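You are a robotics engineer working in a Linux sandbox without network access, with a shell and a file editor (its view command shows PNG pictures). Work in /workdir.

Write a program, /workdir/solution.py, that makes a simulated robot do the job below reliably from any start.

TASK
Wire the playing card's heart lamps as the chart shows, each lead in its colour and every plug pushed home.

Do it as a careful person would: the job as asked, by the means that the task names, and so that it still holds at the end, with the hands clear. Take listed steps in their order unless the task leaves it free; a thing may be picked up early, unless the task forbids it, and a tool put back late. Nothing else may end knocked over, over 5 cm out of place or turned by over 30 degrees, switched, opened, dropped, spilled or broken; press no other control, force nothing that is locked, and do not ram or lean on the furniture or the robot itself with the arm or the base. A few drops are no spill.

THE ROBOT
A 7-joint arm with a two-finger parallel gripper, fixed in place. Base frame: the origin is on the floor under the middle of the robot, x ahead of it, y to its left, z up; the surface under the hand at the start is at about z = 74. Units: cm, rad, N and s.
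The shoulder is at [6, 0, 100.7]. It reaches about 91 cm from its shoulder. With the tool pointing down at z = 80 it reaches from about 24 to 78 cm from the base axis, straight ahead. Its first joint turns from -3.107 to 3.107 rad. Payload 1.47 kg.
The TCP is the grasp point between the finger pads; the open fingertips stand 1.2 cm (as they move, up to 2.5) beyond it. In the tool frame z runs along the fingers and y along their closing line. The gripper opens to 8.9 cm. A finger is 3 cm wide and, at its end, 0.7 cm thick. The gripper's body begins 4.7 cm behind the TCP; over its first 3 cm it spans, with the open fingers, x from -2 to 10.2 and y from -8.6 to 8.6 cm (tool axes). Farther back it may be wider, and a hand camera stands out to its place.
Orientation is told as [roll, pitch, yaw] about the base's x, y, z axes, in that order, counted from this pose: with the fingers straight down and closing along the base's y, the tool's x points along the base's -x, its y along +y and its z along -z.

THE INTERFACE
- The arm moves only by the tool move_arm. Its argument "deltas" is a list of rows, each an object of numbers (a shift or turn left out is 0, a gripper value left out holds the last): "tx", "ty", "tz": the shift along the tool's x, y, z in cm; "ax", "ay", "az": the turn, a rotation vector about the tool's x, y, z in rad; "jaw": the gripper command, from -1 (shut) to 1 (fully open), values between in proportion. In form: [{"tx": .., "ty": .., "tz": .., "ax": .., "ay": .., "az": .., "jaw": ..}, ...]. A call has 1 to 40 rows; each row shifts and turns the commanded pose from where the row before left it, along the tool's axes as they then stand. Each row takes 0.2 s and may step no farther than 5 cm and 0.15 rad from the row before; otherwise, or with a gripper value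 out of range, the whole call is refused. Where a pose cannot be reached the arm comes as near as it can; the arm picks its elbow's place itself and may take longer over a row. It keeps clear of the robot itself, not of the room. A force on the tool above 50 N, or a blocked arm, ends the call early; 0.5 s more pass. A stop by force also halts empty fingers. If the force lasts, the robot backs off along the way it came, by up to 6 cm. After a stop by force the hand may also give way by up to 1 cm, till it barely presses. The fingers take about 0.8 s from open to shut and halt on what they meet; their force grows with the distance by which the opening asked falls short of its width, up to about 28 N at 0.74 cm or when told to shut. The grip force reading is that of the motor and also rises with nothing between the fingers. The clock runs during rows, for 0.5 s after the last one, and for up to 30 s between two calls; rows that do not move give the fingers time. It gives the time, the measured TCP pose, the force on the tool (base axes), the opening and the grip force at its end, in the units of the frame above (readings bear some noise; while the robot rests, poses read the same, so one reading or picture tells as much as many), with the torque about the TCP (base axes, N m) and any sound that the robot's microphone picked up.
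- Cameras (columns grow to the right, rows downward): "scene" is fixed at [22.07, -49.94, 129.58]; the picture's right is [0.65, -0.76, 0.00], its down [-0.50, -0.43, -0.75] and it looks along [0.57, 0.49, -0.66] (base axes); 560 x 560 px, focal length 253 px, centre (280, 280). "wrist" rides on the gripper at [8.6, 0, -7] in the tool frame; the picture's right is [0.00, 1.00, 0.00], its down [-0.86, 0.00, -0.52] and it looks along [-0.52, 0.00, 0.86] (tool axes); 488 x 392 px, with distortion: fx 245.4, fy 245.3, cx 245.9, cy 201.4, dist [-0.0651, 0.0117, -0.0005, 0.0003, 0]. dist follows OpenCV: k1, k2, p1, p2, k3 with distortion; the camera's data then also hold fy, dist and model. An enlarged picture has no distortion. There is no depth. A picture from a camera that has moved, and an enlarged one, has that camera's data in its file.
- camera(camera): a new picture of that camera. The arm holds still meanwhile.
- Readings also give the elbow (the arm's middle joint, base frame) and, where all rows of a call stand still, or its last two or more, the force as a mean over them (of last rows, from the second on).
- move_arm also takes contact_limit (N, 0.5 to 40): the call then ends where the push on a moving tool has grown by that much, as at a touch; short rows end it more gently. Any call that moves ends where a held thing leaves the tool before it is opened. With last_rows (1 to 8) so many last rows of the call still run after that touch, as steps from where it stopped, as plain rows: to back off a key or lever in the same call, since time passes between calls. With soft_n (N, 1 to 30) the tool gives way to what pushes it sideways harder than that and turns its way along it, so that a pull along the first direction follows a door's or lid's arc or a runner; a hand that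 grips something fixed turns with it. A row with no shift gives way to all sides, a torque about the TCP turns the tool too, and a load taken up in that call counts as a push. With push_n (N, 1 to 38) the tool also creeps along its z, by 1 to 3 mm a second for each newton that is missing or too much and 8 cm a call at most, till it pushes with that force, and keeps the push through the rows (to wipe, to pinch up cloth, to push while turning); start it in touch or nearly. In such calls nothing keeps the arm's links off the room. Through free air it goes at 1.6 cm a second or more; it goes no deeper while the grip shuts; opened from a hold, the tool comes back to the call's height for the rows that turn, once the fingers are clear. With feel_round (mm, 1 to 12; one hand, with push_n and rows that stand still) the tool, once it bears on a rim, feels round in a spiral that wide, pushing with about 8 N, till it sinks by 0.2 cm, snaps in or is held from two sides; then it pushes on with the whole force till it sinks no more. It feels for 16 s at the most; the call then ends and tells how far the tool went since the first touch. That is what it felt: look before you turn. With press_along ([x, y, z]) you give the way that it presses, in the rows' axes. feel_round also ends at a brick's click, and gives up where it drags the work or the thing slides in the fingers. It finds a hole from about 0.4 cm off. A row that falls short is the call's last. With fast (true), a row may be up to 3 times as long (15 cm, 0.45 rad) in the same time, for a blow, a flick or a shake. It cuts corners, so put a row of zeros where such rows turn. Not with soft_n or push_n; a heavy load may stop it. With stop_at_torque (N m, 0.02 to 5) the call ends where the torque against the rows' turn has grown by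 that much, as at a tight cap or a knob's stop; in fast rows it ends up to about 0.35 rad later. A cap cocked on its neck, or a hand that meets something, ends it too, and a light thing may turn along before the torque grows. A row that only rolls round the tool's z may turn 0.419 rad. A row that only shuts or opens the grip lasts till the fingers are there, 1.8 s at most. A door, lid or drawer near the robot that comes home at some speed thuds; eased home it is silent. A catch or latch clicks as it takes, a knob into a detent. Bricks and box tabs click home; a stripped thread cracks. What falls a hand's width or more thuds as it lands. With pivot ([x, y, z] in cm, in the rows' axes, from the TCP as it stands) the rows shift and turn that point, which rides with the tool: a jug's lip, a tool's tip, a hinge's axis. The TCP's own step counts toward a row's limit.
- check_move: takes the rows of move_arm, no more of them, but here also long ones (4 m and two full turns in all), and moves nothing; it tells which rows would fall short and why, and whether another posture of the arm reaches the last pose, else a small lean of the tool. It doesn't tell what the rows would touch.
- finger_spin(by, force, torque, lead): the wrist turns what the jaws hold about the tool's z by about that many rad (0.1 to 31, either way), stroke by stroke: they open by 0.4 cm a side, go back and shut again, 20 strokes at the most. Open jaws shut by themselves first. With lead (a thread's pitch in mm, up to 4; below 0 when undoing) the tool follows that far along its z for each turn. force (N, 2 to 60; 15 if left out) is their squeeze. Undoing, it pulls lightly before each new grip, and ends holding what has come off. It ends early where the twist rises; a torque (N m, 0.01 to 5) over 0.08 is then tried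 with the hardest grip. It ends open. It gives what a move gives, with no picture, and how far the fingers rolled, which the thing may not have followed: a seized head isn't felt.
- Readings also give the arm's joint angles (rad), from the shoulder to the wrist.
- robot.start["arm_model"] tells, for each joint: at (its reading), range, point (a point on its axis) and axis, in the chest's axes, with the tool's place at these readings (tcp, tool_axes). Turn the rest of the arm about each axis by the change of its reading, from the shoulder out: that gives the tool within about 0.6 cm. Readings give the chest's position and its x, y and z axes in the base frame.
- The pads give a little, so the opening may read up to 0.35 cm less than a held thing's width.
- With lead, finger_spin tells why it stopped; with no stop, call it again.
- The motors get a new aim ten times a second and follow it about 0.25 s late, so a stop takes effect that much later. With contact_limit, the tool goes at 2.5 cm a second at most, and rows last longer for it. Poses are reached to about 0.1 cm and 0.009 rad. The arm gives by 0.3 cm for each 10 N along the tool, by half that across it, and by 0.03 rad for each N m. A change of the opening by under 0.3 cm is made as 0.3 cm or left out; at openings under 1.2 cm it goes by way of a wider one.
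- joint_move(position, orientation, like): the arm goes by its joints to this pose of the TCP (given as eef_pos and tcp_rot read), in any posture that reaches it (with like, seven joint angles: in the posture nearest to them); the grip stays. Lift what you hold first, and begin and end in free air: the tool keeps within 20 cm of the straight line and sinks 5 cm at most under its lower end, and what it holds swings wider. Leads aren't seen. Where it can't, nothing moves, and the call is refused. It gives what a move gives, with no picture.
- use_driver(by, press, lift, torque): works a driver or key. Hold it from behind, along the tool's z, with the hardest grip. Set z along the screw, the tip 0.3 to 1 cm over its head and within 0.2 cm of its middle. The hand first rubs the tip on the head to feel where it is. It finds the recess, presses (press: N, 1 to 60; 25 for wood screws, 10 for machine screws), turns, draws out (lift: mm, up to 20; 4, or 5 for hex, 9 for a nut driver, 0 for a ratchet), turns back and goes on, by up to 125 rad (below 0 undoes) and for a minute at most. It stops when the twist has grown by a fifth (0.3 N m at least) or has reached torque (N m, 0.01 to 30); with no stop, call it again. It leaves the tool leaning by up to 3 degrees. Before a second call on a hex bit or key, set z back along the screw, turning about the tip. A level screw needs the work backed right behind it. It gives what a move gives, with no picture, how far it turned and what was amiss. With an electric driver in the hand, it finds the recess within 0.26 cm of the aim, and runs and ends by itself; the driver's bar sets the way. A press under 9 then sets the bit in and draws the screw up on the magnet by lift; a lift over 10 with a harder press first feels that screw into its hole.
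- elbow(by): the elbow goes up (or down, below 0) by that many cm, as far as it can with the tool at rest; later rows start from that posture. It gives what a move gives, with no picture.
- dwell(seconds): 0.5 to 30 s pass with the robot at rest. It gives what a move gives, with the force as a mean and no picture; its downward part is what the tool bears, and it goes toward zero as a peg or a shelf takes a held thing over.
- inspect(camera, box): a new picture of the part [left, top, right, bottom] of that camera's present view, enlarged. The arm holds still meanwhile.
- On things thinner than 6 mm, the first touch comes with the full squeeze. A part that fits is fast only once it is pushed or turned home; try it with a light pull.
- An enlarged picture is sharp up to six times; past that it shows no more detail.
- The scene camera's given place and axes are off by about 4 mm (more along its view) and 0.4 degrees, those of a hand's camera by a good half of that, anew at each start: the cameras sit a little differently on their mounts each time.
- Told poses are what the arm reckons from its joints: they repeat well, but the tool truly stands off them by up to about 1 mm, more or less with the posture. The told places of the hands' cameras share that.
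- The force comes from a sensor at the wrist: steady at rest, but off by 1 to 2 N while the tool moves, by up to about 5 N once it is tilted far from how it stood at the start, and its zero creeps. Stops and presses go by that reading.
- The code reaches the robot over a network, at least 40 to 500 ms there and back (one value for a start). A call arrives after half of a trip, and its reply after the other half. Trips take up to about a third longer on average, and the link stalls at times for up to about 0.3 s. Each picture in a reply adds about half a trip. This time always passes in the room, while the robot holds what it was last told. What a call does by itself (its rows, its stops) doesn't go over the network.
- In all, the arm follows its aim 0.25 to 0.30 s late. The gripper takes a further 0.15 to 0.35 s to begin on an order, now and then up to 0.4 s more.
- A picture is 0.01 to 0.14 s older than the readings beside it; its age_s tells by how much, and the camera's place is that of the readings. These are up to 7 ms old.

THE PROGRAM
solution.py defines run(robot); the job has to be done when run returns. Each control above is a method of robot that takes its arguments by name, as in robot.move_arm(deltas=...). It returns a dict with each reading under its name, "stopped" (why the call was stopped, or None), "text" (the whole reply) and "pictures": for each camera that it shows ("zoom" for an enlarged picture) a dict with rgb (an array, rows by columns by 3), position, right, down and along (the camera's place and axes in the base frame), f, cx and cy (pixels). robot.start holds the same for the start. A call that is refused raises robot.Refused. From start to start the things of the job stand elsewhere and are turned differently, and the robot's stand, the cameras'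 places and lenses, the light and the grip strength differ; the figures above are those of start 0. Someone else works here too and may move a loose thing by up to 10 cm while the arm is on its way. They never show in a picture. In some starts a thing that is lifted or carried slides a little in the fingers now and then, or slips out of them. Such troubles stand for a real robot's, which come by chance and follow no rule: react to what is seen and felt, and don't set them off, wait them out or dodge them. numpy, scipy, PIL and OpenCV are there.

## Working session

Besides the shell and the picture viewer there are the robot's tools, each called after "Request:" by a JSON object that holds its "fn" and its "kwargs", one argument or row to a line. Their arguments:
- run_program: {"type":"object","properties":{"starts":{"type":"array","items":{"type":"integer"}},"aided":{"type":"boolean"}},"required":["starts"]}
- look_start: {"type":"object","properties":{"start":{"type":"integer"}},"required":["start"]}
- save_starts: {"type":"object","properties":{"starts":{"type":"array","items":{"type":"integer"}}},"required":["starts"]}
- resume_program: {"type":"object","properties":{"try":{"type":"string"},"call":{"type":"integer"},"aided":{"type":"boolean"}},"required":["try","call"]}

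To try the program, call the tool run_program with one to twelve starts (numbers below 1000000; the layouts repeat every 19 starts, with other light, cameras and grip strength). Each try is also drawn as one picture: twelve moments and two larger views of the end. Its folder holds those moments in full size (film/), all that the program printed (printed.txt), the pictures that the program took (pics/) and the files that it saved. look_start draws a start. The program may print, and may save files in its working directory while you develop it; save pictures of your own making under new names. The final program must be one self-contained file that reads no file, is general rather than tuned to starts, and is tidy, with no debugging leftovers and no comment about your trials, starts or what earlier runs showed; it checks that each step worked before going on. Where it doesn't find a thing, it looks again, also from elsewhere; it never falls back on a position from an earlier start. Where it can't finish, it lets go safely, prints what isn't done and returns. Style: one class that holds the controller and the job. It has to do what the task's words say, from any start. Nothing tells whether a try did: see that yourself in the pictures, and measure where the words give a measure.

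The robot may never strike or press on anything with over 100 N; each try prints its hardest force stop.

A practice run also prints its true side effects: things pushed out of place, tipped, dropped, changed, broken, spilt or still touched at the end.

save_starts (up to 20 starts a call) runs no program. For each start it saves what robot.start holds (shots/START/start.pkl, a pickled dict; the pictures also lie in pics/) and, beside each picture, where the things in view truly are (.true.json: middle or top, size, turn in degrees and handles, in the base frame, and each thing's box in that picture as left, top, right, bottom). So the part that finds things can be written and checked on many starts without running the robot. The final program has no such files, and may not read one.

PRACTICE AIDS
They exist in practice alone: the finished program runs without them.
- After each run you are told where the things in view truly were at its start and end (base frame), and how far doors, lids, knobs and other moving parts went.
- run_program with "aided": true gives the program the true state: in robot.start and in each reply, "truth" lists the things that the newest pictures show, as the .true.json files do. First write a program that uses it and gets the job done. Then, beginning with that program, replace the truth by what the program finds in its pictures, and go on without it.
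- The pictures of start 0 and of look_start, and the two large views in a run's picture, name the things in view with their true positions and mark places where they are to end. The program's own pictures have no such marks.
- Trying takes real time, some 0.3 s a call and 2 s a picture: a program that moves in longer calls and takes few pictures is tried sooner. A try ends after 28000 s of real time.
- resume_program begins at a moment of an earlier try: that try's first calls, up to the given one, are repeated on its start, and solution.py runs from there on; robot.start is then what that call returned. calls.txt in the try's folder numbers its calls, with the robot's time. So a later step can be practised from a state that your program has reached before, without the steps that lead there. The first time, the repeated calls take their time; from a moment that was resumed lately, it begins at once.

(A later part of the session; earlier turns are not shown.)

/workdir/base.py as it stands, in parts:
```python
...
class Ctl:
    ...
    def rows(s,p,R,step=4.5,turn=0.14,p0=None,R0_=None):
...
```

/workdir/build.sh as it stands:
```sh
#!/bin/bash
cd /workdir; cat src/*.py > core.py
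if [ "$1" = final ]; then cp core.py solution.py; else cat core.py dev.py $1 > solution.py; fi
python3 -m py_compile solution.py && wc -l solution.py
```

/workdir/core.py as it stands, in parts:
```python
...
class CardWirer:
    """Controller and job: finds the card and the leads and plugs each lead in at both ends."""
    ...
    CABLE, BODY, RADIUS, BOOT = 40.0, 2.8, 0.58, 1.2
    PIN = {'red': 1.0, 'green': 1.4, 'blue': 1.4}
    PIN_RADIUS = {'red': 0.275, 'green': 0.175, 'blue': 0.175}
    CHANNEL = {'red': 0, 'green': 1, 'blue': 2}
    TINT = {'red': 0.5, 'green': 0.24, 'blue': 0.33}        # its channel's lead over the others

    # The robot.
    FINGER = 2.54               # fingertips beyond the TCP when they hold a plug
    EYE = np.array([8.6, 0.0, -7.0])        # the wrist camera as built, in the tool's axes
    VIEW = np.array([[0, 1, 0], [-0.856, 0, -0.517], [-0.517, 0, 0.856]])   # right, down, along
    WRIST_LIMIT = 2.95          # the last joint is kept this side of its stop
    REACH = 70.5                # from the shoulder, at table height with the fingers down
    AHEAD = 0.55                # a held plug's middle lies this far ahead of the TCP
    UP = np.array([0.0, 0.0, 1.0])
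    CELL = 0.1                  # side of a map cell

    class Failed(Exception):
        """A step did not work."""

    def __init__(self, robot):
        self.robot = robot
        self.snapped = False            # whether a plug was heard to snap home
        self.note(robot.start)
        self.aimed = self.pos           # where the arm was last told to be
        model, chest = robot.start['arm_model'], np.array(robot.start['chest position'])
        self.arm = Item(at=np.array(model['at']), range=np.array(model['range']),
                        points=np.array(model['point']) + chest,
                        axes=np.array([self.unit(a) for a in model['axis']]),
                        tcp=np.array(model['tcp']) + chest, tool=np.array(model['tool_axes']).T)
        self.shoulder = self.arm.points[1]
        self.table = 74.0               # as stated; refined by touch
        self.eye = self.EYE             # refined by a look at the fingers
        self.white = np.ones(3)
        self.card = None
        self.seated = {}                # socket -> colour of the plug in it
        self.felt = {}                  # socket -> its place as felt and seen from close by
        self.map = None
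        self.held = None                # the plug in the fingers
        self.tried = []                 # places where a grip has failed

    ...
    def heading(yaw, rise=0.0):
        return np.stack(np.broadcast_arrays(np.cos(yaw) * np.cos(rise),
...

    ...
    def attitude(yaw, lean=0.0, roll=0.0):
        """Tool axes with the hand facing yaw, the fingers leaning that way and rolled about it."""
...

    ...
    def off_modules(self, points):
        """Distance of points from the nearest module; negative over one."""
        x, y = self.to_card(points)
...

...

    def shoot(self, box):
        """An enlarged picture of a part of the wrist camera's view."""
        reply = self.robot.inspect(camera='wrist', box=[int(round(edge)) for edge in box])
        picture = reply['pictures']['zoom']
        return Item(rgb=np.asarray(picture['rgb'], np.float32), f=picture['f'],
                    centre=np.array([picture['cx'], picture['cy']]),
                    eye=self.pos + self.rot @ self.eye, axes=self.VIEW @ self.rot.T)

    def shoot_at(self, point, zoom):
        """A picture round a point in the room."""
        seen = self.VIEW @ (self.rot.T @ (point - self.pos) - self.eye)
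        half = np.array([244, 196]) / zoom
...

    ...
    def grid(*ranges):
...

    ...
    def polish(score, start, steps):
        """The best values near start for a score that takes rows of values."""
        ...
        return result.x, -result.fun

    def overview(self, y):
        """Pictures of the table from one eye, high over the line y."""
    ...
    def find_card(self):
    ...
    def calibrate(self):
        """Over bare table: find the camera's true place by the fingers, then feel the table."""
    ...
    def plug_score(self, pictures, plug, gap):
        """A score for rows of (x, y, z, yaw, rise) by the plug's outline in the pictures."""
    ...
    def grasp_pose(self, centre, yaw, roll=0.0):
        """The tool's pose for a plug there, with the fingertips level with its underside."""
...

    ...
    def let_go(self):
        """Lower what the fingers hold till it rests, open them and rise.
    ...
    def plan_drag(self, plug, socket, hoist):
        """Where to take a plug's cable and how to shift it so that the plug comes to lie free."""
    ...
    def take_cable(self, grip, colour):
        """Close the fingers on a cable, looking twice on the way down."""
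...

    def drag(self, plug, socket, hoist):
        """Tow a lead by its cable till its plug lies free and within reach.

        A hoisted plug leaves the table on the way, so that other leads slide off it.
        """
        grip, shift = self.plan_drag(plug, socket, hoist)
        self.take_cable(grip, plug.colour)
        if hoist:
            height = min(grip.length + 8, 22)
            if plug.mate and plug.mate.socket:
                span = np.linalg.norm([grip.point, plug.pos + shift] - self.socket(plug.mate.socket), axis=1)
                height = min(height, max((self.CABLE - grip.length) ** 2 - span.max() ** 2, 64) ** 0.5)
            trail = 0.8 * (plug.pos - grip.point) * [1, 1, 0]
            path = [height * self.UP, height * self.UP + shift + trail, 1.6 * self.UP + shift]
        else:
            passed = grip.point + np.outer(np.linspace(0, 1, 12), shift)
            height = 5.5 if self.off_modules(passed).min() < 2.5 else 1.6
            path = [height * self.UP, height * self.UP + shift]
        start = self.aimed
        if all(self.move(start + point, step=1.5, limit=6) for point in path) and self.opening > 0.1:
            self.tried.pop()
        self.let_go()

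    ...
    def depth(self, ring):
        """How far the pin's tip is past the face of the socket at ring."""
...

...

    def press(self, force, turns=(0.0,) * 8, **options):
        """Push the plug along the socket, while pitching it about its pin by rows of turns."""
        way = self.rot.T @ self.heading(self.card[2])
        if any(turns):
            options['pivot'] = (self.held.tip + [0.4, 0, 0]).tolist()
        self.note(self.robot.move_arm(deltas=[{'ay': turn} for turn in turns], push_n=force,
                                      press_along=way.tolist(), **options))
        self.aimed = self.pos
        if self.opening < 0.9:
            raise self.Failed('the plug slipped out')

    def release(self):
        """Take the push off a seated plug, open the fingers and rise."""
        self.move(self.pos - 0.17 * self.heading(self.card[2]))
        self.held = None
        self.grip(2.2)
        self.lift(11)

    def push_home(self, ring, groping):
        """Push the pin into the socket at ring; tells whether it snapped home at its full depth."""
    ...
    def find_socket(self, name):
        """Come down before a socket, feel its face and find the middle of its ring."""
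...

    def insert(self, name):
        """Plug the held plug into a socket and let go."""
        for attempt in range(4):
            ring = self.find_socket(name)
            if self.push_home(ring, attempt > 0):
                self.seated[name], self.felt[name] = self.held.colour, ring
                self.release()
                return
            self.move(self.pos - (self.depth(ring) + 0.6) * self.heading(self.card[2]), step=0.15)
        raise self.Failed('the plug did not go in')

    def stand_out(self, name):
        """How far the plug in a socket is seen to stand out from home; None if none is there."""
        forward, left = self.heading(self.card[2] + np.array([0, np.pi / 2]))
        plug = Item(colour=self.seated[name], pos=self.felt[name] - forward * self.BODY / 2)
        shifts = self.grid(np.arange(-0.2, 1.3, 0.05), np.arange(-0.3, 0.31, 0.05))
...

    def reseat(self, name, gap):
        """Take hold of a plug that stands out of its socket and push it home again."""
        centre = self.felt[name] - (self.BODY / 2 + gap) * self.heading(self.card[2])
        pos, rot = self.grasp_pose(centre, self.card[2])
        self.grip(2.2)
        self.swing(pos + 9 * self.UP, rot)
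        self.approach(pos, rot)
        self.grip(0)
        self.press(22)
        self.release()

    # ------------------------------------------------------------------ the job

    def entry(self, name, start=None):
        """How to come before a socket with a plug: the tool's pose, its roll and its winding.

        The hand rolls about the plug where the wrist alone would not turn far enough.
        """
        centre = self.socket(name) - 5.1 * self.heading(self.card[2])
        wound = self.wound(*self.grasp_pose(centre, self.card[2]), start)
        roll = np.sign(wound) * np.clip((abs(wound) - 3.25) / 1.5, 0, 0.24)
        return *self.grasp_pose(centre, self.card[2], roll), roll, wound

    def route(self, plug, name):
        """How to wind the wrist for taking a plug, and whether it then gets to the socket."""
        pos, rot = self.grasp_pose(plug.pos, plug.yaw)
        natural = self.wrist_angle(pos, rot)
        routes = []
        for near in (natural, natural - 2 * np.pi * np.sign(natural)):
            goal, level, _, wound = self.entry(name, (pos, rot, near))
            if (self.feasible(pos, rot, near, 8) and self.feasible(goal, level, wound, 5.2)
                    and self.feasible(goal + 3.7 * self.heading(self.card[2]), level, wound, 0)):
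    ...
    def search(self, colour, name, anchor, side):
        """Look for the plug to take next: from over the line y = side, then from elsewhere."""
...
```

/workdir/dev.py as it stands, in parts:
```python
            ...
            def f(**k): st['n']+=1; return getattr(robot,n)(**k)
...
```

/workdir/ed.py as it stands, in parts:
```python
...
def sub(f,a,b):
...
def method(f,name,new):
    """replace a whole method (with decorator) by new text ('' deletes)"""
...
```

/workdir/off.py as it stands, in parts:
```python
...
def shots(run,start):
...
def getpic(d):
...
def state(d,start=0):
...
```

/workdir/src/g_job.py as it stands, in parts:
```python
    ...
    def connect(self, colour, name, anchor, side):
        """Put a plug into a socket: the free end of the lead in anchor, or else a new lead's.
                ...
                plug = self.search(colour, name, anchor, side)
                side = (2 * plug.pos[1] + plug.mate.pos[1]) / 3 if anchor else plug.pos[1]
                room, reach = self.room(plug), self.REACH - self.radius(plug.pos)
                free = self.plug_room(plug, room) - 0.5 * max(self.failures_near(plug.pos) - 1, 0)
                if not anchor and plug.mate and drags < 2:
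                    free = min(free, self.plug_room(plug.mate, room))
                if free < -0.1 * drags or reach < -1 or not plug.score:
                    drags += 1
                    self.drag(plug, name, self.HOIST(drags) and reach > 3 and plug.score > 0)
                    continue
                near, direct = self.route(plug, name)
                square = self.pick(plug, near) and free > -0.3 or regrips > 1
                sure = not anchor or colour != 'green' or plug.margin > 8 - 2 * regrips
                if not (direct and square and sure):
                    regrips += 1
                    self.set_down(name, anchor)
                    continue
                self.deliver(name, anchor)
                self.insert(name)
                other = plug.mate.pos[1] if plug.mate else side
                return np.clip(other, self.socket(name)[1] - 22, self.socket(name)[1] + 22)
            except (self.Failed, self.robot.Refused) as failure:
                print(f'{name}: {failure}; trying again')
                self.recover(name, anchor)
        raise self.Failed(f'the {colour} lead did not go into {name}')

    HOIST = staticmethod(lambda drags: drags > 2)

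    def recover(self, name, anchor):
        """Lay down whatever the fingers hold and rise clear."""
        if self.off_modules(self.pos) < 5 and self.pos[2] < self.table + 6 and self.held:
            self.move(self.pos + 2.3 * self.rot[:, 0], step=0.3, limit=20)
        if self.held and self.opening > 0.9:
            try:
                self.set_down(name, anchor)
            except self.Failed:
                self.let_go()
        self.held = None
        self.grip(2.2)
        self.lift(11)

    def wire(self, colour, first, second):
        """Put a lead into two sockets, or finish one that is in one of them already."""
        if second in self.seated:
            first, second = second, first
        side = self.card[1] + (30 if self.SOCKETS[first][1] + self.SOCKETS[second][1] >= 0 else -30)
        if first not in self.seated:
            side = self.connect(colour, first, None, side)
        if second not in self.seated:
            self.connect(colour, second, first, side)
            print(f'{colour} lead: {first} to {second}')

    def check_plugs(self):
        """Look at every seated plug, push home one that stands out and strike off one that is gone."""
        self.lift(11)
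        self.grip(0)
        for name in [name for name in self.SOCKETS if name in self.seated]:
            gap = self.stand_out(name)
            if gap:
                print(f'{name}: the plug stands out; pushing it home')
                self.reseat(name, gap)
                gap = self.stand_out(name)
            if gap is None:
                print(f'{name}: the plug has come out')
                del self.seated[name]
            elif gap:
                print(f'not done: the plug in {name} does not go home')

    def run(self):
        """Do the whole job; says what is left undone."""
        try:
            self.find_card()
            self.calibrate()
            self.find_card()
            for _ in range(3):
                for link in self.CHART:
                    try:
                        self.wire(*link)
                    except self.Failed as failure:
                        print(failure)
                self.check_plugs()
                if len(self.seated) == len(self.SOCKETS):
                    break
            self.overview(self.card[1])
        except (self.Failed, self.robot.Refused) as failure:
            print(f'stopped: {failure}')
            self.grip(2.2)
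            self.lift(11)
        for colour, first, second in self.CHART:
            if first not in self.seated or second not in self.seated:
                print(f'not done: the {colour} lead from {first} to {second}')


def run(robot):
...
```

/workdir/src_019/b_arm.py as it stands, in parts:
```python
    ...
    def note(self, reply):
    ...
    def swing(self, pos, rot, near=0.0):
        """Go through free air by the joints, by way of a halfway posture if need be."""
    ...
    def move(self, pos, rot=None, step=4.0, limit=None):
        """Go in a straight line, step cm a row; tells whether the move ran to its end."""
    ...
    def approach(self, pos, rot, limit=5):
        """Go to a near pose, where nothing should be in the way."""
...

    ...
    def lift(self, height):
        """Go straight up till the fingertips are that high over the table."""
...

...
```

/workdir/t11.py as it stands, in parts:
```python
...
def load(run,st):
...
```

View /workdir/tmp/m.png

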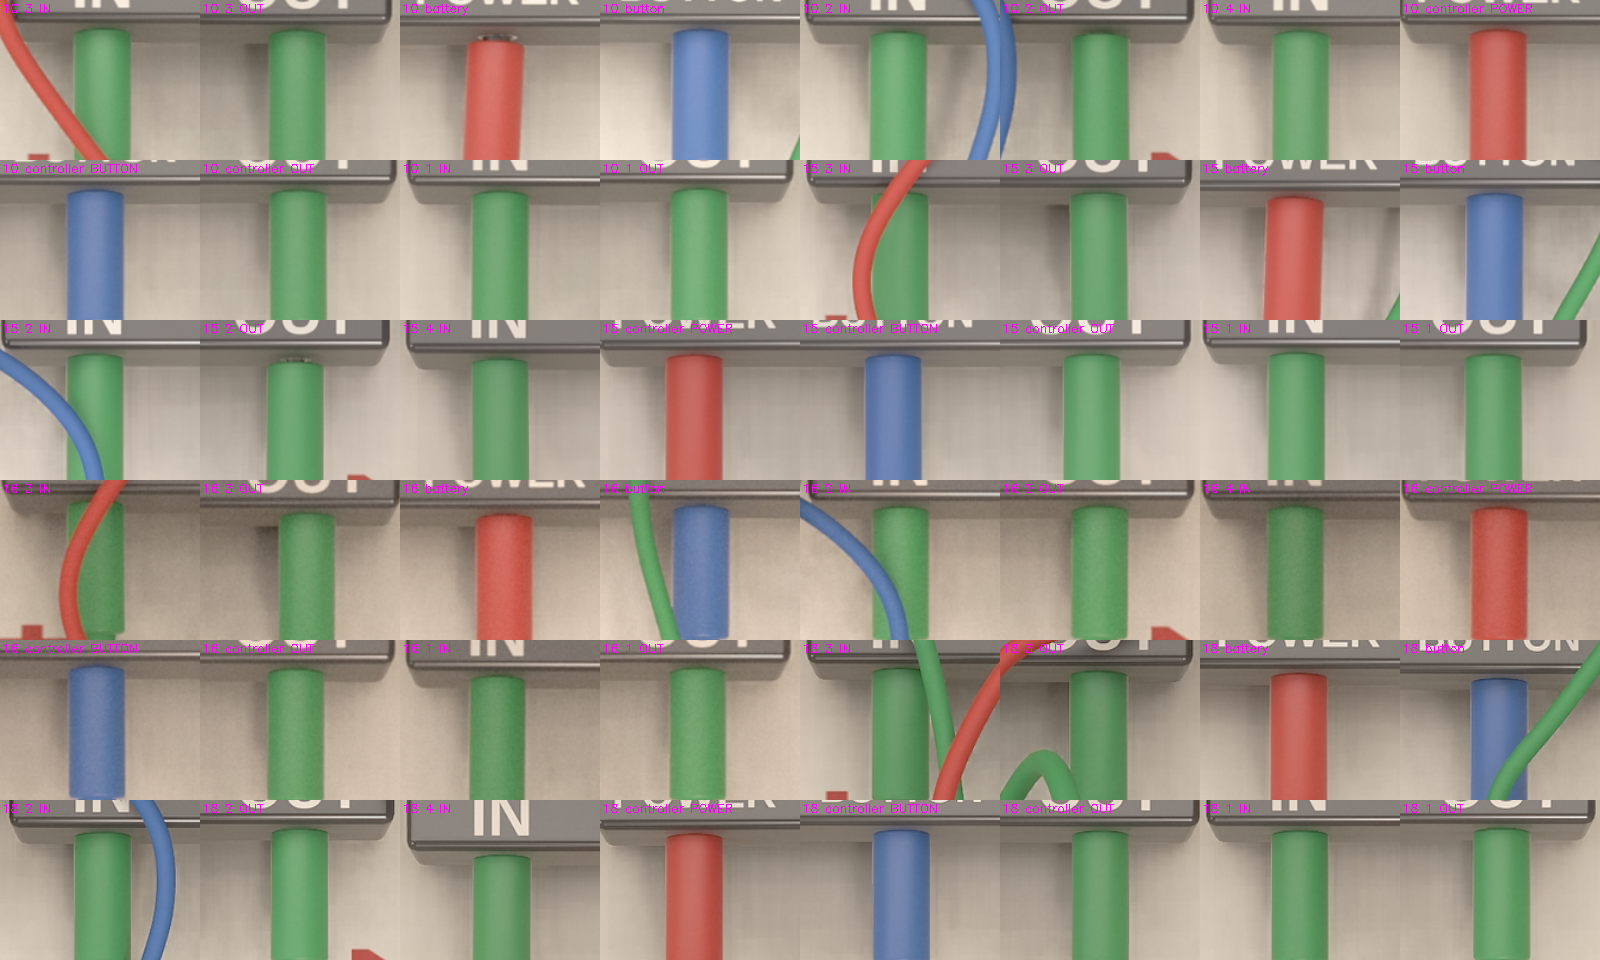

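```bash
cd /workdir; cp -r src src_020; cat ed.py; cat > e40.py <<'E'
from ed import *
sub(A,"""        self.felt = {}                  # socket -> its place as felt and seen from close by
""","""        self.felt = {}                  # socket -> its place as felt and seen from close by
        self.home = {}                  # socket -> where its plug was seen once it was home
""")
sub(A,"""    UP = np.array([0.0, 0.0, 1.0])
""","""    STIFFNESS = 24.0            # N for each cm that the arm's aim runs ahead in a level push
    UP = np.array([0.0, 0.0, 1.0])
""")
open(B,'a').write('''    def shut_empty(self):
        """Rise and shut the fingers, giving way to a cable that has stayed on one of them."""
        self.lift(11)
        for _ in range(3):
            self.grip(0)
            if self.opening < 0.1:
                return
            self.grip(2.2)
            pull = np.arctan2(self.reply['force'][1], self.reply['force'][0])
            self.move(self.aimed + 4 * self.heading(pull))

''')
sub(C,"""        self.lift(11)
        self.grip(0)
        pictures = []""","""        self.shut_empty()
        pictures = []""")
method(F,'press','''    def press(self, force, turns=(0.0,) * 8, **options):
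        """Push the plug along the socket, while pitching it about its pin by rows of turns."""
        forward = self.heading(self.card[2])
        if any(turns):
            options['pivot'] = (self.held.tip + [0.4, 0, 0]).tolist()
        self.note(self.robot.move_arm(deltas=[{'ay': turn} for turn in turns], push_n=force,
                                      press_along=(self.rot.T @ forward).tolist(), **options))
        self.aimed = self.pos + max(-forward @ self.reply['force'], 0) / self.STIFFNESS * forward
        if self.opening < 0.9:
            raise self.Failed('the plug slipped out')
''')
method(F,'release','''    def release(self):
        """Ease the push on a seated plug without ever pulling, open the fingers and rise."""
        self.move(self.pos + 5 / self.STIFFNESS * self.heading(self.card[2]))
        self.held = None
        self.grip(2.2)
        self.shut_empty()
''')
method(F,'insert','''    def insert(self, name):
        """Plug the held plug into a socket, let go and see that it has stayed there."""
        for attempt in range(4):
            ring = self.find_socket(name)
            if self.push_home(ring, attempt > 0):
                self.seated[name], self.felt[name] = self.held.colour, ring
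                self.release()
                self.home[name] = next(self.sight_plug(name), None)
                if self.home[name] is None:
                    del self.seated[name]
                    raise self.Failed('the plug did not stay in')
                return
            self.move(self.pos - (self.depth(ring) + 0.6) * self.heading(self.card[2]), step=0.15)
        raise self.Failed('the plug did not go in')
''')
method(F,'stand_out','''    def sight_plug(self, name):
        """Yields the middle of the plug in a socket from each of three views that shows it."""
        ways = self.heading(self.card[2] + np.array([0, np.pi / 2]))
        plug = Item(colour=self.seated[name], pos=self.felt[name] - ways[0] * self.BODY / 2)
        shifts = self.grid(np.arange(-1.3, 0.7, 0.05), np.arange(-0.3, 0.31, 0.05), [0])
        rot = self.attitude(np.pi, -0.5)
        for aside in (0, 6, -6):
            self.swing(plug.pos + 23 * self.UP + [-2, aside] @ ways - rot @ self.EYE, rot)
            fits = self.plug_score([self.shoot_at(plug.pos, 4)], plug, 0.07)

            def score(rows):
                return fits(np.c_[plug.pos + rows[:, :2] @ ways, self.card[2] + rows[:, 2],
                                  np.zeros(len(rows))])

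            shift, fit = self.polish(score, shifts[score(shifts).argmax()], [0.03, 0.03, 0.01])
            if fit > 0.25:
                yield plug.pos + shift[:2] @ ways

    def stand_out(self, name):
        """How far the plug in a socket is seen to stand out from home; None if none is there."""
        gaps = []
        for seen in self.sight_plug(name):
            gaps.append((self.home[name] - seen) @ self.heading(self.card[2]))
            if gaps[-1] < 0.06:
                return 0.0
        return min(gaps, default=None)
''')
method(F,'reseat','''    def reseat(self, name, gap):
        """Take hold of a plug that stands out of its socket and push it home again."""
        pos, rot = self.grasp_pose(self.home[name] - gap * self.heading(self.card[2]), self.card[2])
        self.grip(2.2)
        self.swing(pos + 9 * self.UP, rot)
        self.approach(pos, rot)
        self.grip(0)
        self.press(20)
        self.release()

    def check_plug(self, name):
        """Look at a seated plug, push it home if it stands out and strike it off if it is gone.

        Tells whether it is home.
        """
        self.shut_empty()
        gap = self.stand_out(name)
        if gap:
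            print(f'{name}: the plug stands out by {gap:.2f} cm; pushing it home')
            try:
                self.reseat(name, gap)
            except self.Failed as failure:
                print(f'{name}: {failure}')
                self.grip(2.2)
                self.shut_empty()
            gap = self.stand_out(name)
        if gap is None:
            print(f'{name}: the plug has come out')
            del self.seated[name]
        return gap == 0
''')
method(E,'drag','''    def drag(self, plug, socket, hoist):
        """Tow a lead by its cable till its plug lies free and within reach.

        A hoisted plug leaves the table on the way, so that other leads slide off it.
        """
        grip, shift = self.plan_drag(plug, socket, hoist)
        self.take_cable(grip, plug.colour)
        if hoist:
            over = min(grip.length + 8, 22) * self.UP
            trail = 0.8 * (plug.pos - grip.point) * [1, 1, 0]
            path = [over, over + shift + trail, 1.6 * self.UP + shift]
        else:
            passed = grip.point + np.outer(np.linspace(0, 1, 12), shift)
            over = (5.5 if self.off_modules(passed).min() < 2.5 else 1.6) * self.UP
            path = [over, over + shift]
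        start = self.aimed
        if not all(self.move(start + point, step=1.5, limit=5) for point in path):
            self.move(self.pos + 0.3 * (start - self.pos) * [1, 1, 0])      # slacken the cable
        elif self.opening > 0.1:
            self.tried.pop()
        self.let_go()
''')
sub(G,"self.drag(plug, name, self.HOIST(drags) and reach > 3 and plug.score > 0)","self.drag(plug, name, hoist=drags > 2 and reach > 3 and not anchor)")
sub(G,"""    HOIST = staticmethod(lambda drags: drags > 2)

""","")
sub(G,"""                self.recover(name, anchor)
        raise""","""                self.recover(name, anchor)
                if anchor and not self.check_plug(anchor) and anchor not in self.seated:
                    raise self.Failed(f'the {colour} lead came loose') from None
        raise""")
method(G,'check_plugs','')
method(G,'run','''    def run(self):
        """Do the whole job; says what is left undone."""
        home = []
        try:
            self.find_card()
            self.calibrate()
            self.find_card()
            for _ in range(3):
                for link in self.CHART:
                    self.wire(*link)
                home = [name for name in self.SOCKETS if name in self.seated and self.check_plug(name)]
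                if len(home) == len(self.SOCKETS):
                    break
            self.overview(self.card[1])
        except (self.Failed, self.robot.Refused) as failure:
            print(f'stopped: {failure}')
            self.grip(2.2)
            self.lift(11)
        for colour, first, second in self.CHART:
            if first not in home or second not in home:
                print(f'not done: the {colour} lead from {first} to {second}')
''')
method(G,'wire','''    def wire(self, colour, first, second):
        """Put a lead into two sockets, or finish one that is in one of them already."""
        side = self.card[1] + (30 if self.SOCKETS[first][1] + self.SOCKETS[second][1] >= 0 else -30)
        for _ in range(2):
            if second in self.seated:
                first, second = second, first
            try:
                if first not in self.seated:
                    side = self.connect(colour, first, None, side)
                if second not in self.seated:
                    self.connect(colour, second, first, side)
                    print(f'{colour} lead: {first} to {second}')
                return
            except self.Failed as failure:
                print(failure)
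''')
E
python3 e40.py; sed -i 's/ check_plugs/ check_plug/' dev.py; sed -n '/def wire/,$p' src/g_job.py; tail -20 src/b_arm.py
```

```text
import re
A,B,C,D,E,F,G=['/workdir/src/'+n+'.py' for n in 'a_head b_arm c_cam d_leads e_pick f_insert g_job'.split()]
def sub(f,a,b):
    s=open(f).read(); assert s.count(a)==1,(f,s.count(a),a); open(f,'w').write(s.replace(a,b))
def method(f,name,new):
    """replace a whole method (with decorator) by new text ('' deletes)"""
    s=open(f).read()
    m=re.search(r'(    @staticmethod\n)?    def '+name+r'\(.*?(?=^    def |^    @static|^    # ---|^def |\Z)',s,re.S|re.M); assert m,name
    new=new.strip('\n'); new=new+'\n\n' if new else ''
    open(f,'w').write(s[:m.start()]+new+s[m.end():])
    def wire(self, colour, first, second):
        """Put a lead into two sockets, or finish one that is in one of them already."""
        side = self.card[1] + (30 if self.SOCKETS[first][1] + self.SOCKETS[second][1] >= 0 else -30)
        for _ in range(2):
            if second in self.seated:
                first, second = second, first
            try:
                if first not in self.seated:
                    side = self.connect(colour, first, None, side)
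                if second not in self.seated:
                    self.connect(colour, second, first, side)
                    print(f'{colour} lead: {first} to {second}')
                return
            except self.Failed as failure:
                print(failure)

    def run(self):
        """Do the whole job; says what is left undone."""
        home = []
        try:
            self.find_card()
            self.calibrate()
            self.find_card()
            for _ in range(3):
                for link in self.CHART:
                    self.wire(*link)
                home = [name for name in self.SOCKETS if name in self.seated and self.check_plug(name)]
                if len(home) == len(self.SOCKETS):
                    break
            self.overview(self.card[1])
        except (self.Failed, self.robot.Refused) as failure:
            print(f'stopped: {failure}')
            self.grip(2.2)
            self.lift(11)
        for colour, first, second in self.CHART:
            if first not in home or second not in home:
                print(f'not done: the {colour} lead from {first} to {second}')

def run(robot):
    CardWirer(robot).run()
        """Go straight up till the fingertips are that high over the table."""
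        rise = self.table + self.FINGER + height - self.pos[2]
        if rise > 0.3:
            self.move(self.aimed + rise * self.UP, step=1.5, limit=8 if self.held else None)

    def grip(self, width):
        if abs(width - self.opening) > 0.15:
            self.note(self.robot.move_arm(deltas=[{'jaw': width / 4.45 - 1}]))

    def shut_empty(self):
        """Rise and shut the fingers, giving way to a cable that has stayed on one of them."""
        self.lift(11)
        for _ in range(3):
            self.grip(0)
            if self.opening < 0.1:
                return
            self.grip(2.2)
            pull = np.arctan2(self.reply['force'][1], self.reply['force'][0])
            self.move(self.aimed + 4 * self.heading(pull))
```

```bash
cd /workdir; cat > t28.py <<'E'
from off import *
import re
def fit(w,p,k):
    w.swing=lambda *a:None; w.shoot_at=lambda *a:p
    pol=CardWirer.polish; r=[]
    def P(*a): x=pol(*a); r.append(x); return x
    w.polish=P
    next(w.sight_plug(k),None); return r[0]
for start in (10,11,14,15,16,18):
    log=open(f'runs/020_start{start}/log.txt').read().split('\n'); felts={}; name=None
    for l in log:
        m=re.search(r'>find_socket (.*)$',l)
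        if m: name=m.group(1)
        m=re.search(r'find_socket -> (\[.*\])',l)
        if m: felts.setdefault(name,[]).append(np.array(eval(m.group(1))))
    felt={k:v[0] for k,v in felts.items()}
    S=shots('020',start); out={}
    for n,d in enumerate(S):
        if abs(np.arcsin(-d['rot'][2,0])+0.5)<0.03 and d['eye'][2]<d['table']+27 and d['held'] is None and d['f']>900:
            w=state(d,start); w.felt=felt; fw=w.heading(w.card[2])
            k=min(felt,key=lambda k:np.linalg.norm(felt[k]-3.4*fw+23*w.UP-d['eye']))
            if np.linalg.norm(felt[k]-3.4*fw+23*w.UP-d['eye'])<1.2 and k in w.seated: out.setdefault(k,[]).append(fit(w,getpic(d),k))
    print(start,' | '.join(k[:3]+k[-3:]+' '+' '.join('%.3f(%.2f)'%(x[0],f) for x,f in v) for k,v in out.items()))
E
python3 t28.py
```

```text
10 3 I IN 0.340(0.49) | 3 OOUT 0.308(0.53) | batery 0.094(0.63) | button 0.308(0.63) | 2 I IN 0.268(0.59) | 2 OOUT 0.235(0.55) | 4 I IN 0.290(0.56) | conWER 0.305(0.54) | conTON 0.297(0.58) | conOUT 0.308(0.56) | 1 I IN 0.286(0.56) | 1 OOUT 0.340(0.59)
11 3 I IN 0.386(0.48) 0.409(0.46) | 3 OOUT 0.340(0.57) 0.323(0.53) | batery 0.323(0.56) 0.304(0.55) | button -0.749(0.01) 0.274(0.60) | 2 I IN 0.291(0.58) 0.329(0.32) | 2 OOUT 0.330(0.60) 0.328(0.58) | 4 I IN 0.415(0.58) 0.346(0.57) | conWER 0.275(0.54) 0.252(0.60) | conOUT 0.329(0.57) 0.303(0.60) | 1 I IN 0.287(0.61) 0.295(0.55) | 1 OOUT 0.273(0.60) 0.343(0.57) | conTON 0.328(0.56)
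14 3 I IN 0.302(0.51) 0.318(0.53) | 3 OOUT -1.315(0.00) 0.223(0.59) | batery 0.255(0.58) 0.258(0.56) | button 0.287(0.62) 0.283(0.62) | 2 I IN 0.311(0.59) 0.304(0.62) | 2 OOUT 0.275(0.62) 0.272(0.63) | conWER 0.300(0.54) 0.309(0.59) | conTON 0.316(0.58) 0.303(0.55) | conOUT 0.327(0.59) 0.360(0.62) | 1 I IN 0.311(0.64) 0.351(0.62) | 1 OOUT 0.357(0.66) 0.343(0.63) | 4 I IN 0.310(0.58)
15 3 I IN 0.288(0.40) | 3 OOUT 0.276(0.59) | batery 0.175(0.62) | button 0.245(0.64) | 2 I IN 0.242(0.57) | 2 OOUT 0.087(0.67) | 4 I IN 0.155(0.60) | conWER 0.227(0.59) | conTON 0.219(0.61) | conOUT 0.241(0.65) | 1 I IN 0.268(0.65) | 1 OOUT 0.239(0.65)
16 3 I IN 0.482(0.33) | 3 OOUT 0.260(0.57) | batery 0.223(0.58) | button 0.390(0.60) | 2 I IN 0.374(0.56) | 2 OOUT 0.394(0.62) | 4 I IN 0.391(0.58) | conWER 0.355(0.55) | conTON 0.381(0.58) | conOUT 0.343(0.62) | 1 I IN 0.195(0.57) | 1 OOUT 0.356(0.63)
18 3 I IN 0.365(0.39) | 3 OOUT 0.314(0.45) | batery 0.254(0.53) | button 0.147(0.47) | 2 I IN 0.287(0.57) | 2 OOUT 0.351(0.62) | 4 I IN -0.138(0.59) | conWER 0.251(0.54) | conTON 0.319(0.57) | conOUT 0.319(0.56) | 1 I IN 0.319(0.58) | 1 OOUT 0.367(0.61)
```

```bash
cd /workdir; ls runs/020_start11/pics | wc -l; ls runs/020_start11/pics | tail -4; cat runs/020_start11/pics/$(ls runs/020_start11/pics | grep json | tail -1); tail -5 runs/020_start11/calls.txt; cat > t29.py <<'E'
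from off import *
import json
from scipy.spatial.transform import Rotation as R
S=shots('020',11); J=sorted(glob.glob('runs/020_start11/pics/*zoom*.json')); print(len(S),len(J))
if len(S)==len(J):
  M=[];P=[]
  for d,j in zip(S,J):
    c=json.load(open(j)); ax=np.array([c['right'],c['down'],c['along']])
    M.append(R.from_matrix((ax@d['rot'])@CardWirer.VIEW.T).as_rotvec()); P.append(d['rot'].T@(np.array(c['position'])-d['pos']))
  M=np.array(M);P=np.array(P); print(M.mean(0),M.std(0),P.mean(0),P.std(0))
  print(np.round(np.c_[(M-M.mean(0))*1000,(P-P.mean(0))][-30:],2))
E
python3 t29.py
```

```text
1050
997_zoom.json
997_zoom.png
998_zoom.json
998_zoom.png
{"position": [54.06, -7.09, 119.08], "right": [0.0002, -1.0, -0.0029], "down": [-0.8561, -0.0017, 0.5168], "along": [-0.5168, 0.0024, -0.8561], "f": 393.8, "cx": 64.5, "cy": 351.2, "age_s": 0.11}1282 1915.2 s inspect
1283 1915.5 s inspect
1284 1917.5 s joint_move
1285 1917.6 s inspect
1286 1917.9 s inspect
523 523
[ 0.00109486  0.00707359 -0.02439204] [0.32190384 0.59935639 1.36579507] [ 6.30351176 -0.55521135 -7.8177692 ] [12.3584164  23.93557217 17.90295629]
[[ 2.28000e+00 -3.74000e+00  1.81200e+01  2.47000e+00 -1.98900e+01
   9.30000e-01]
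 [-5.69890e+02 -2.41860e+02  1.03343e+03 -1.51700e+01 -1.65600e+01
  -2.56300e+01]
 [ 4.49000e+00 -5.37150e+02  9.01240e+02 -1.57900e+01 -8.20000e-01
  -6.67000e+00]
 [-2.40000e+00 -3.92000e+00  2.79500e+01  2.32000e+00 -7.81000e+00
   7.90000e-01]
 [-2.04000e+00 -3.68000e+00  2.78700e+01  2.31000e+00 -7.79000e+00
   8.10000e-01]
 [ 4.60000e-01 -7.03000e+00  2.52700e+01  2.27000e+00 -7.80000e+00
   9.00000e-01]
 [ 7.70000e-01 -6.94000e+00  2.50700e+01  2.25000e+00 -7.81000e+00
   9.10000e-01]
 [-4.10000e+00  8.07470e+02 -1.31422e+03  4.58200e+01  1.95800e+01
  -2.40000e+01]
 [-5.70000e+00  8.06500e+02 -1.31493e+03  4.57800e+01  1.15100e+01
  -2.70600e+01]
 [-4.75350e+02  3.67100e+02 -1.59013e+03  4.47400e+01  1.52900e+01
  -3.27600e+01]
 [-4.77910e+02  3.65570e+02 -1.57992e+03  4.48300e+01  1.47700e+01
  -3.44900e+01]
 [-3.22000e+00  8.32320e+02 -1.36724e+03  1.47700e+01  1.31400e+01
  -2.81300e+01]
 [-6.46000e+00  1.61427e+03 -2.66463e+03  6.08000e+00  4.70000e-01
  -3.33700e+01]
 [ 1.26000e+00  7.06230e+02 -3.03358e+03  6.87000e+00  6.00000e-01
  -3.31400e+01]
 [-1.33440e+02 -1.28500e+01  2.62300e+01  1.29900e+01  1.67400e+01
  -1.62000e+01]
 [ 4.95230e+02 -5.76000e+00  2.29400e+01  1.29100e+01  1.01300e+01
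  -1.63400e+01]
 [ 4.95680e+02 -6.18000e+00  2.48100e+01  1.29300e+01  1.60000e+00
  -1.63500e+01]
 [-1.30300e+02 -8.40000e+00  2.75000e+01  1.29200e+01 -7.42000e+00
  -1.60700e+01]
 [-1.29110e+02 -7.75000e+00  2.60000e+01  1.29000e+01 -1.54700e+01
  -1.60700e+01]
 [ 4.97710e+02 -9.54000e+00  2.17600e+01 -1.00200e+01 -1.09400e+01
   1.46000e+00]
 [ 4.95320e+02 -7.61000e+00  1.92300e+01 -6.80000e-01  2.16800e+01
  -2.36200e+01]
 [ 4.95680e+02 -5.30000e+00  2.18700e+01 -7.30000e-01  9.00000e+00
  -2.36300e+01]
 [-1.32830e+02 -5.08000e+00  1.95300e+01 -6.20000e-01  5.42000e+00
  -2.35600e+01]
 [-1.32520e+02 -3.55000e+00  2.06400e+01 -7.00000e-01  1.86000e+00
  -2.36000e+01]
 [ 4.94960e+02 -6.81000e+00  2.24500e+01 -6.60000e-01 -4.21000e+01
  -2.36500e+01]
 [ 4.95970e+02 -4.15000e+00  2.27800e+01 -6.00000e-01 -4.55700e+01
  -2.36400e+01]
 [-6.24020e+02 -5.77000e+00  2.22900e+01  2.38000e+00 -2.94900e+01
   9.10000e-01]
 [-6.24020e+02 -5.45000e+00  2.22700e+01  2.38000e+00 -2.94800e+01
   9.10000e-01]
 [ 6.28180e+02 -2.02000e+00  2.48400e+01  2.43000e+00  7.00000e-01
   8.00000e-01]
 [ 6.28680e+02 -2.54000e+00  2.52300e+01  2.44000e+00  6.50000e-01
   8.00000e-01]]
```

```bash
cd /workdir; sed -i "s#J=sorted(glob.glob('runs/020_start11/pics/\*zoom\*.json'))#J=sorted(glob.glob('runs/020_start11/pics/*zoom*.json'),key=lambda f:int(f.split('/')[-1].split('_')[0]))#; s/print(np.round(np.c_/np.set_printoptions(suppress=True,linewidth=150); print(np.round(np.c_/" t29.py; python3 t29.py; df -h /workdir | tail -1; du -sh runs
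```

```text
523 523
[ 1.35264876e-04  6.82646434e-05 -7.33051505e-04] [0.0010482  0.00100113 0.00080475] [ 8.5940048  -0.03302141 -6.98230094] [0.04653088 0.04613985 0.03129478]
[[ 0.23 -1.1  -0.94  0.01  0.06  0.06]
 [-0.59  0.82 -0.12 -0.04 -0.04 -0.02]
 [-0.39  0.95  0.04 -0.03 -0.01 -0.01]
 [-0.61  0.53 -1.26  0.   -0.01  0.01]
 [-0.38  0.83 -1.5   0.01  0.01  0.01]
 [ 1.02 -0.73 -0.81 -0.03  0.03  0.04]
 [ 1.42 -0.83 -0.76 -0.04  0.03  0.06]
 [ 0.9  -1.21  0.3   0.02  0.08  0.04]
 [ 0.86 -2.15 -0.96  0.04  0.07 -0.04]
 [-0.45  0.2  -0.09  0.01  0.09 -0.  ]
 [-1.33  0.04  0.58 -0.01  0.09 -0.04]
 [-0.76 -0.28  0.62  0.    0.1  -0.01]
 [-0.11  0.96  0.31 -0.06  0.06 -0.04]
 [-0.61  0.51  0.39 -0.03  0.12  0.01]
 [ 0.45 -0.44  0.82 -0.   -0.03  0.01]
 [-0.85 -0.82 -1.32 -0.03 -0.01  0.  ]
 [-1.36 -1.5   0.06 -0.02 -0.02  0.02]
 [-0.64 -1.28  0.51 -0.01 -0.03  0.02]
 [ 1.05 -1.23 -0.89 -0.01 -0.02  0.05]
 [ 0.95 -1.32 -1.35  0.01  0.05  0.03]
 [-1.26 -0.75 -1.18  0.01 -0.03 -0.01]
 [-1.26 -1.44 -0.35  0.01  0.01 -0.01]
 [-0.95 -1.71 -1.45  0.   -0.04  0.01]
 [-0.85 -0.4  -0.43 -0.01 -0.03  0.01]
 [-0.85 -2.05 -2.16 -0.02  0.01 -0.04]
 [ 1.16 -0.31 -1.92 -0.05  0.06  0.03]
 [ 1.01  1.06 -0.58  0.05  0.    0.01]
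 [ 2.31  1.46 -0.46  0.06  0.01  0.04]
 [-0.28 -0.69 -0.73  0.03 -0.01 -0.01]
 [-0.38 -0.94 -0.72  0.03 -0.01 -0.02]]
/dev/vda        252G  5.6G   76G   7% /
3.7G	runs
```

```bash
cd /workdir; cat > t28.py <<'E'
from off import *
import re,json
def fit(w,p,k):
    w.swing=lambda *a:None; w.shoot_at=lambda *a:p
    pol=CardWirer.polish; r=[]
    def P(*a): x=pol(*a); r.append(x); return x
    w.polish=P
    next(w.sight_plug(k),None); return r[0]
D={0:[],1:[]}
for start in (11,14):
  J=sorted(glob.glob(f'runs/020_start{start}/pics/*zoom*.json'),key=lambda f:int(f.split('/')[-1].split('_')[0]))
  for own in (0,1):
    log=open(f'runs/020_start{start}/log.txt').read().split('\n'); felts={}; name=None
    for l in log:
        m=re.search(r'>find_socket (.*)$',l)
        if m: name=m.group(1)
        m=re.search(r'find_socket -> (\[.*\])',l)
        if m: felts.setdefault(name,[]).append(np.array(eval(m.group(1))))
    felt={k:v[0] for k,v in felts.items()}
    S=shots('020',start); out={}
    for n,d in enumerate(S):
        if abs(np.arcsin(-d['rot'][2,0])+0.5)<0.03 and d['eye'][2]<d['table']+27 and d['held'] is None and d['f']>900:
            w=state(d,start); w.felt=felt; fw=w.heading(w.card[2])
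            k=min(felt,key=lambda k:np.linalg.norm(felt[k]-3.4*fw+23*w.UP-d['eye']))
            if np.linalg.norm(felt[k]-3.4*fw+23*w.UP-d['eye'])<1.2 and k in w.seated:
                p=getpic(d)
                if own:
                    c=json.load(open(J[n])); p.axes=np.array([c['right'],c['down'],c['along']]); p.eye=np.array(c['position'])+(d['eye']-d['pos']-d['rot']@w.EYE)
                out.setdefault(k,[]).append(fit(w,p,k))
    print(start,own,' | '.join(k[:3]+k[-3:]+' '+' '.join('%.3f'%(x[0]) for x,f in v) for k,v in out.items()))
    D[own]+=[v[0][0][:2]-v[1][0][:2] for v in out.values() if len(v)==2 and min(v[0][1],v[1][1])>0.25]
for o in D: print(o,np.std(D[o],0),abs(np.array(D[o])).max(0))
E
python3 t28.py
```

```text
11 0 3 I IN 0.386 0.409 | 3 OOUT 0.340 0.323 | batery 0.323 0.304 | button -0.749 0.274 | 2 I IN 0.291 0.329 | 2 OOUT 0.330 0.328 | 4 I IN 0.415 0.346 | conWER 0.275 0.252 | conOUT 0.329 0.303 | 1 I IN 0.287 0.295 | 1 OOUT 0.273 0.343 | conTON 0.328
11 1 3 I IN 0.420 0.399 | 3 OOUT 0.321 0.311 | batery 0.320 0.322 | button -0.771 0.290 | 2 I IN 0.324 0.309 | 2 OOUT 0.348 0.325 | 4 I IN 0.351 0.380 | conWER 0.298 0.286 | conOUT 0.284 0.312 | 1 I IN 0.281 0.280 | 1 OOUT 0.282 0.267 | conTON 0.350
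14 0 3 I IN 0.302 0.318 | 3 OOUT -1.315 0.223 | batery 0.255 0.258 | button 0.287 0.283 | 2 I IN 0.311 0.304 | 2 OOUT 0.275 0.272 | conWER 0.300 0.309 | conTON 0.316 0.303 | conOUT 0.327 0.360 | 1 I IN 0.311 0.351 | 1 OOUT 0.357 0.343 | 4 I IN 0.310
14 1 3 I IN 0.255 0.227 | 3 OOUT -1.312 0.223 | batery 0.198 0.206 | button 0.233 0.229 | 2 I IN 0.226 0.218 | 2 OOUT 0.204 0.214 | conWER 0.233 0.258 | conTON 0.228 0.207 | conOUT 0.235 0.236 | 1 I IN 0.261 0.214 | 1 OOUT 0.261 0.270 | 4 I IN 0.233
0 [0.0289847  0.04518584] [0.06962473 0.13225918]
1 [0.01896329 0.02350633] [0.04678466 0.05956866]
```

```bash
cd /workdir; cat > t29.py <<'E'
from off import *
import json
from scipy.spatial.transform import Rotation as R
np.set_printoptions(suppress=True,linewidth=150,precision=3)
for s in (5,7,10,11,12,13,14,15):
  S=shots('020',s); J=sorted(glob.glob(f'runs/020_start{s}/pics/*zoom*.json'),key=lambda f:int(f.split('/')[-1].split('_')[0]))
  M=[];P=[]
  for d,j in zip(S,J):
    c=json.load(open(j)); ax=np.array([c['right'],c['down'],c['along']])
    M.append(R.from_matrix((ax@d['rot'])@CardWirer.VIEW.T).as_rotvec()); P.append(d['rot'].T@(np.array(c['position'])-d['pos']))
  M=np.array(M)*1000;P=np.array(P); print(s,M.mean(0),M.std(0),P.mean(0),P.std(0), 'cal',d['rot'].T@(d['eye']-d['pos']))
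E
python3 t29.py; grep -rn "inspect" --include=*.py . | grep -v "runs/\|src\|core\|solution" | head; grep -l "eef_pos" runs/00[2-5]*/printed.txt | head
```

```text
5 [ 0.016  0.166 -0.617] [1.007 1.153 0.846] [ 8.572 -0.017 -6.99 ] [0.043 0.05  0.03 ] cal [ 8.801  0.141 -7.552]
7 [ 0.486  0.531 -0.586] [1.484 1.489 1.265] [ 8.562 -0.019 -7.005] [0.038 0.063 0.034] cal [ 8.534 -0.156 -6.59 ]
10 [-0.12   0.251 -0.04 ] [1.076 0.981 0.761] [ 8.562 -0.025 -6.985] [0.041 0.076 0.023] cal [ 8.489 -0.053 -7.188]
11 [ 0.135  0.068 -0.733] [1.048 1.001 0.805] [ 8.594 -0.033 -6.982] [0.047 0.046 0.031] cal [ 8.381  0.061 -6.905]
12 [ 0.252  0.801 -0.939] [1.06  1.521 1.236] [ 8.553  0.003 -7.   ] [0.075 0.039 0.038] cal [ 8.688 -0.109 -6.915]
13 [ 0.334  0.608 -1.055] [1.015 1.076 0.884] [ 8.573  0.014 -6.987] [0.048 0.053 0.03 ] cal [ 8.634 -0.154 -7.112]
14 [0.343 0.459 0.455] [1.097 1.23  1.049] [ 8.553 -0.059 -6.986] [0.038 0.069 0.03 ] cal [ 8.509 -0.    -6.942]
15 [0.477 0.33  0.145] [1.462 1.434 1.206] [ 8.581 -0.014 -6.984] [0.056 0.046 0.031] cal [ 8.811  0.002 -6.683]
./base.py:36:        o=s.r.camera(camera=cam) if box is None else s.r.inspect(camera=cam,box=[int(b) for b in box])
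./ex2.py:14:        o=robot.camera(camera='wrist') if box is None else robot.inspect(camera='wrist',box=box)
./ex1.py:5:    o=robot.inspect(camera='wrist',box=[120,100,370,350]); print(o['text'], {k:(v if k!='rgb' else v.shape) for k,v in o['pictures']['zoom'].items()})
./ex1.py:7:    o=robot.inspect(camera='wrist',box=[120,50,370,300])
./ex1.py:9:    o=robot.inspect(camera='wrist',box=[120,50,370,300])
./ex1.py:11:    o=robot.inspect(camera='wrist',box=[160,100,330,270])
./ex1.py:13:    o=robot.inspect(camera='wrist',box=[160,80,330,250])
./ex1.py:14:    o=robot.inspect(camera='scene',box=[190,150,390,350])
runs/002_start0/printed.txt
```

```bash
cd /workdir; cat > e41.py <<'E'
from ed import *
method(C,'shoot','''    def shoot(self, box):
        """An enlarged picture of a part of the wrist camera's view; it also renews the tool's pose."""
        reply = self.robot.inspect(camera='wrist', box=[int(round(edge)) for edge in box])
        picture = reply['pictures']['zoom']
        axes = np.array([picture['right'], picture['down'], picture['along']])
        self.rot = Rotation.from_matrix(axes.T @ self.VIEW).as_matrix()
        self.pos = np.array(picture['position']) - self.rot @ self.EYE
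        return Item(rgb=np.asarray(picture['rgb'], np.float32), f=picture['f'],
                    centre=np.array([picture['cx'], picture['cy']]),
                    eye=self.pos + self.rot @ self.eye, axes=self.VIEW @ self.rot.T)
''')
sub(A,"EYE = np.array([8.6, 0.0, -7.0])        #","EYE = np.array([8.57, 0.0, -6.99])      #")
E
python3 e41.py
cat > x4.py <<'E'
def DEV_MAIN(robot):
    import zlib
    rng=np.random.default_rng(zlib.crc32(np.asarray(robot.start['pictures']['scene']['rgb']).tobytes()))
    w=CardWirer(robot); wire=w.wire; done=[]
    def faulty(*link):
        wire(*link)
        if link==w.CHART[-1] and not done:
            done.append(1)
            for name,d in zip(rng.permutation(list(w.seated))[:3],(0.2,0.35,0.9)):
                name=str(name); fw=w.heading(w.card[2])
                try:
                    w.shut_empty(); pos,rot=w.grasp_pose(w.home[name],w.card[2]); w.grip(2.2); w.swing(pos+9*w.UP,rot); w.approach(pos,rot); w.grip(0)
                    o=w.opening; w.move(w.aimed-d*fw,step=0.1); print('fault',name,d,o,w.reply['force'])
                except w.Failed as e: print('fault failed',name,e)
                w.grip(2.2); w.shut_empty()
    w.wire=faulty; w.run()
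E
./build.sh x4.py
```

```text
1429 solution.py
```

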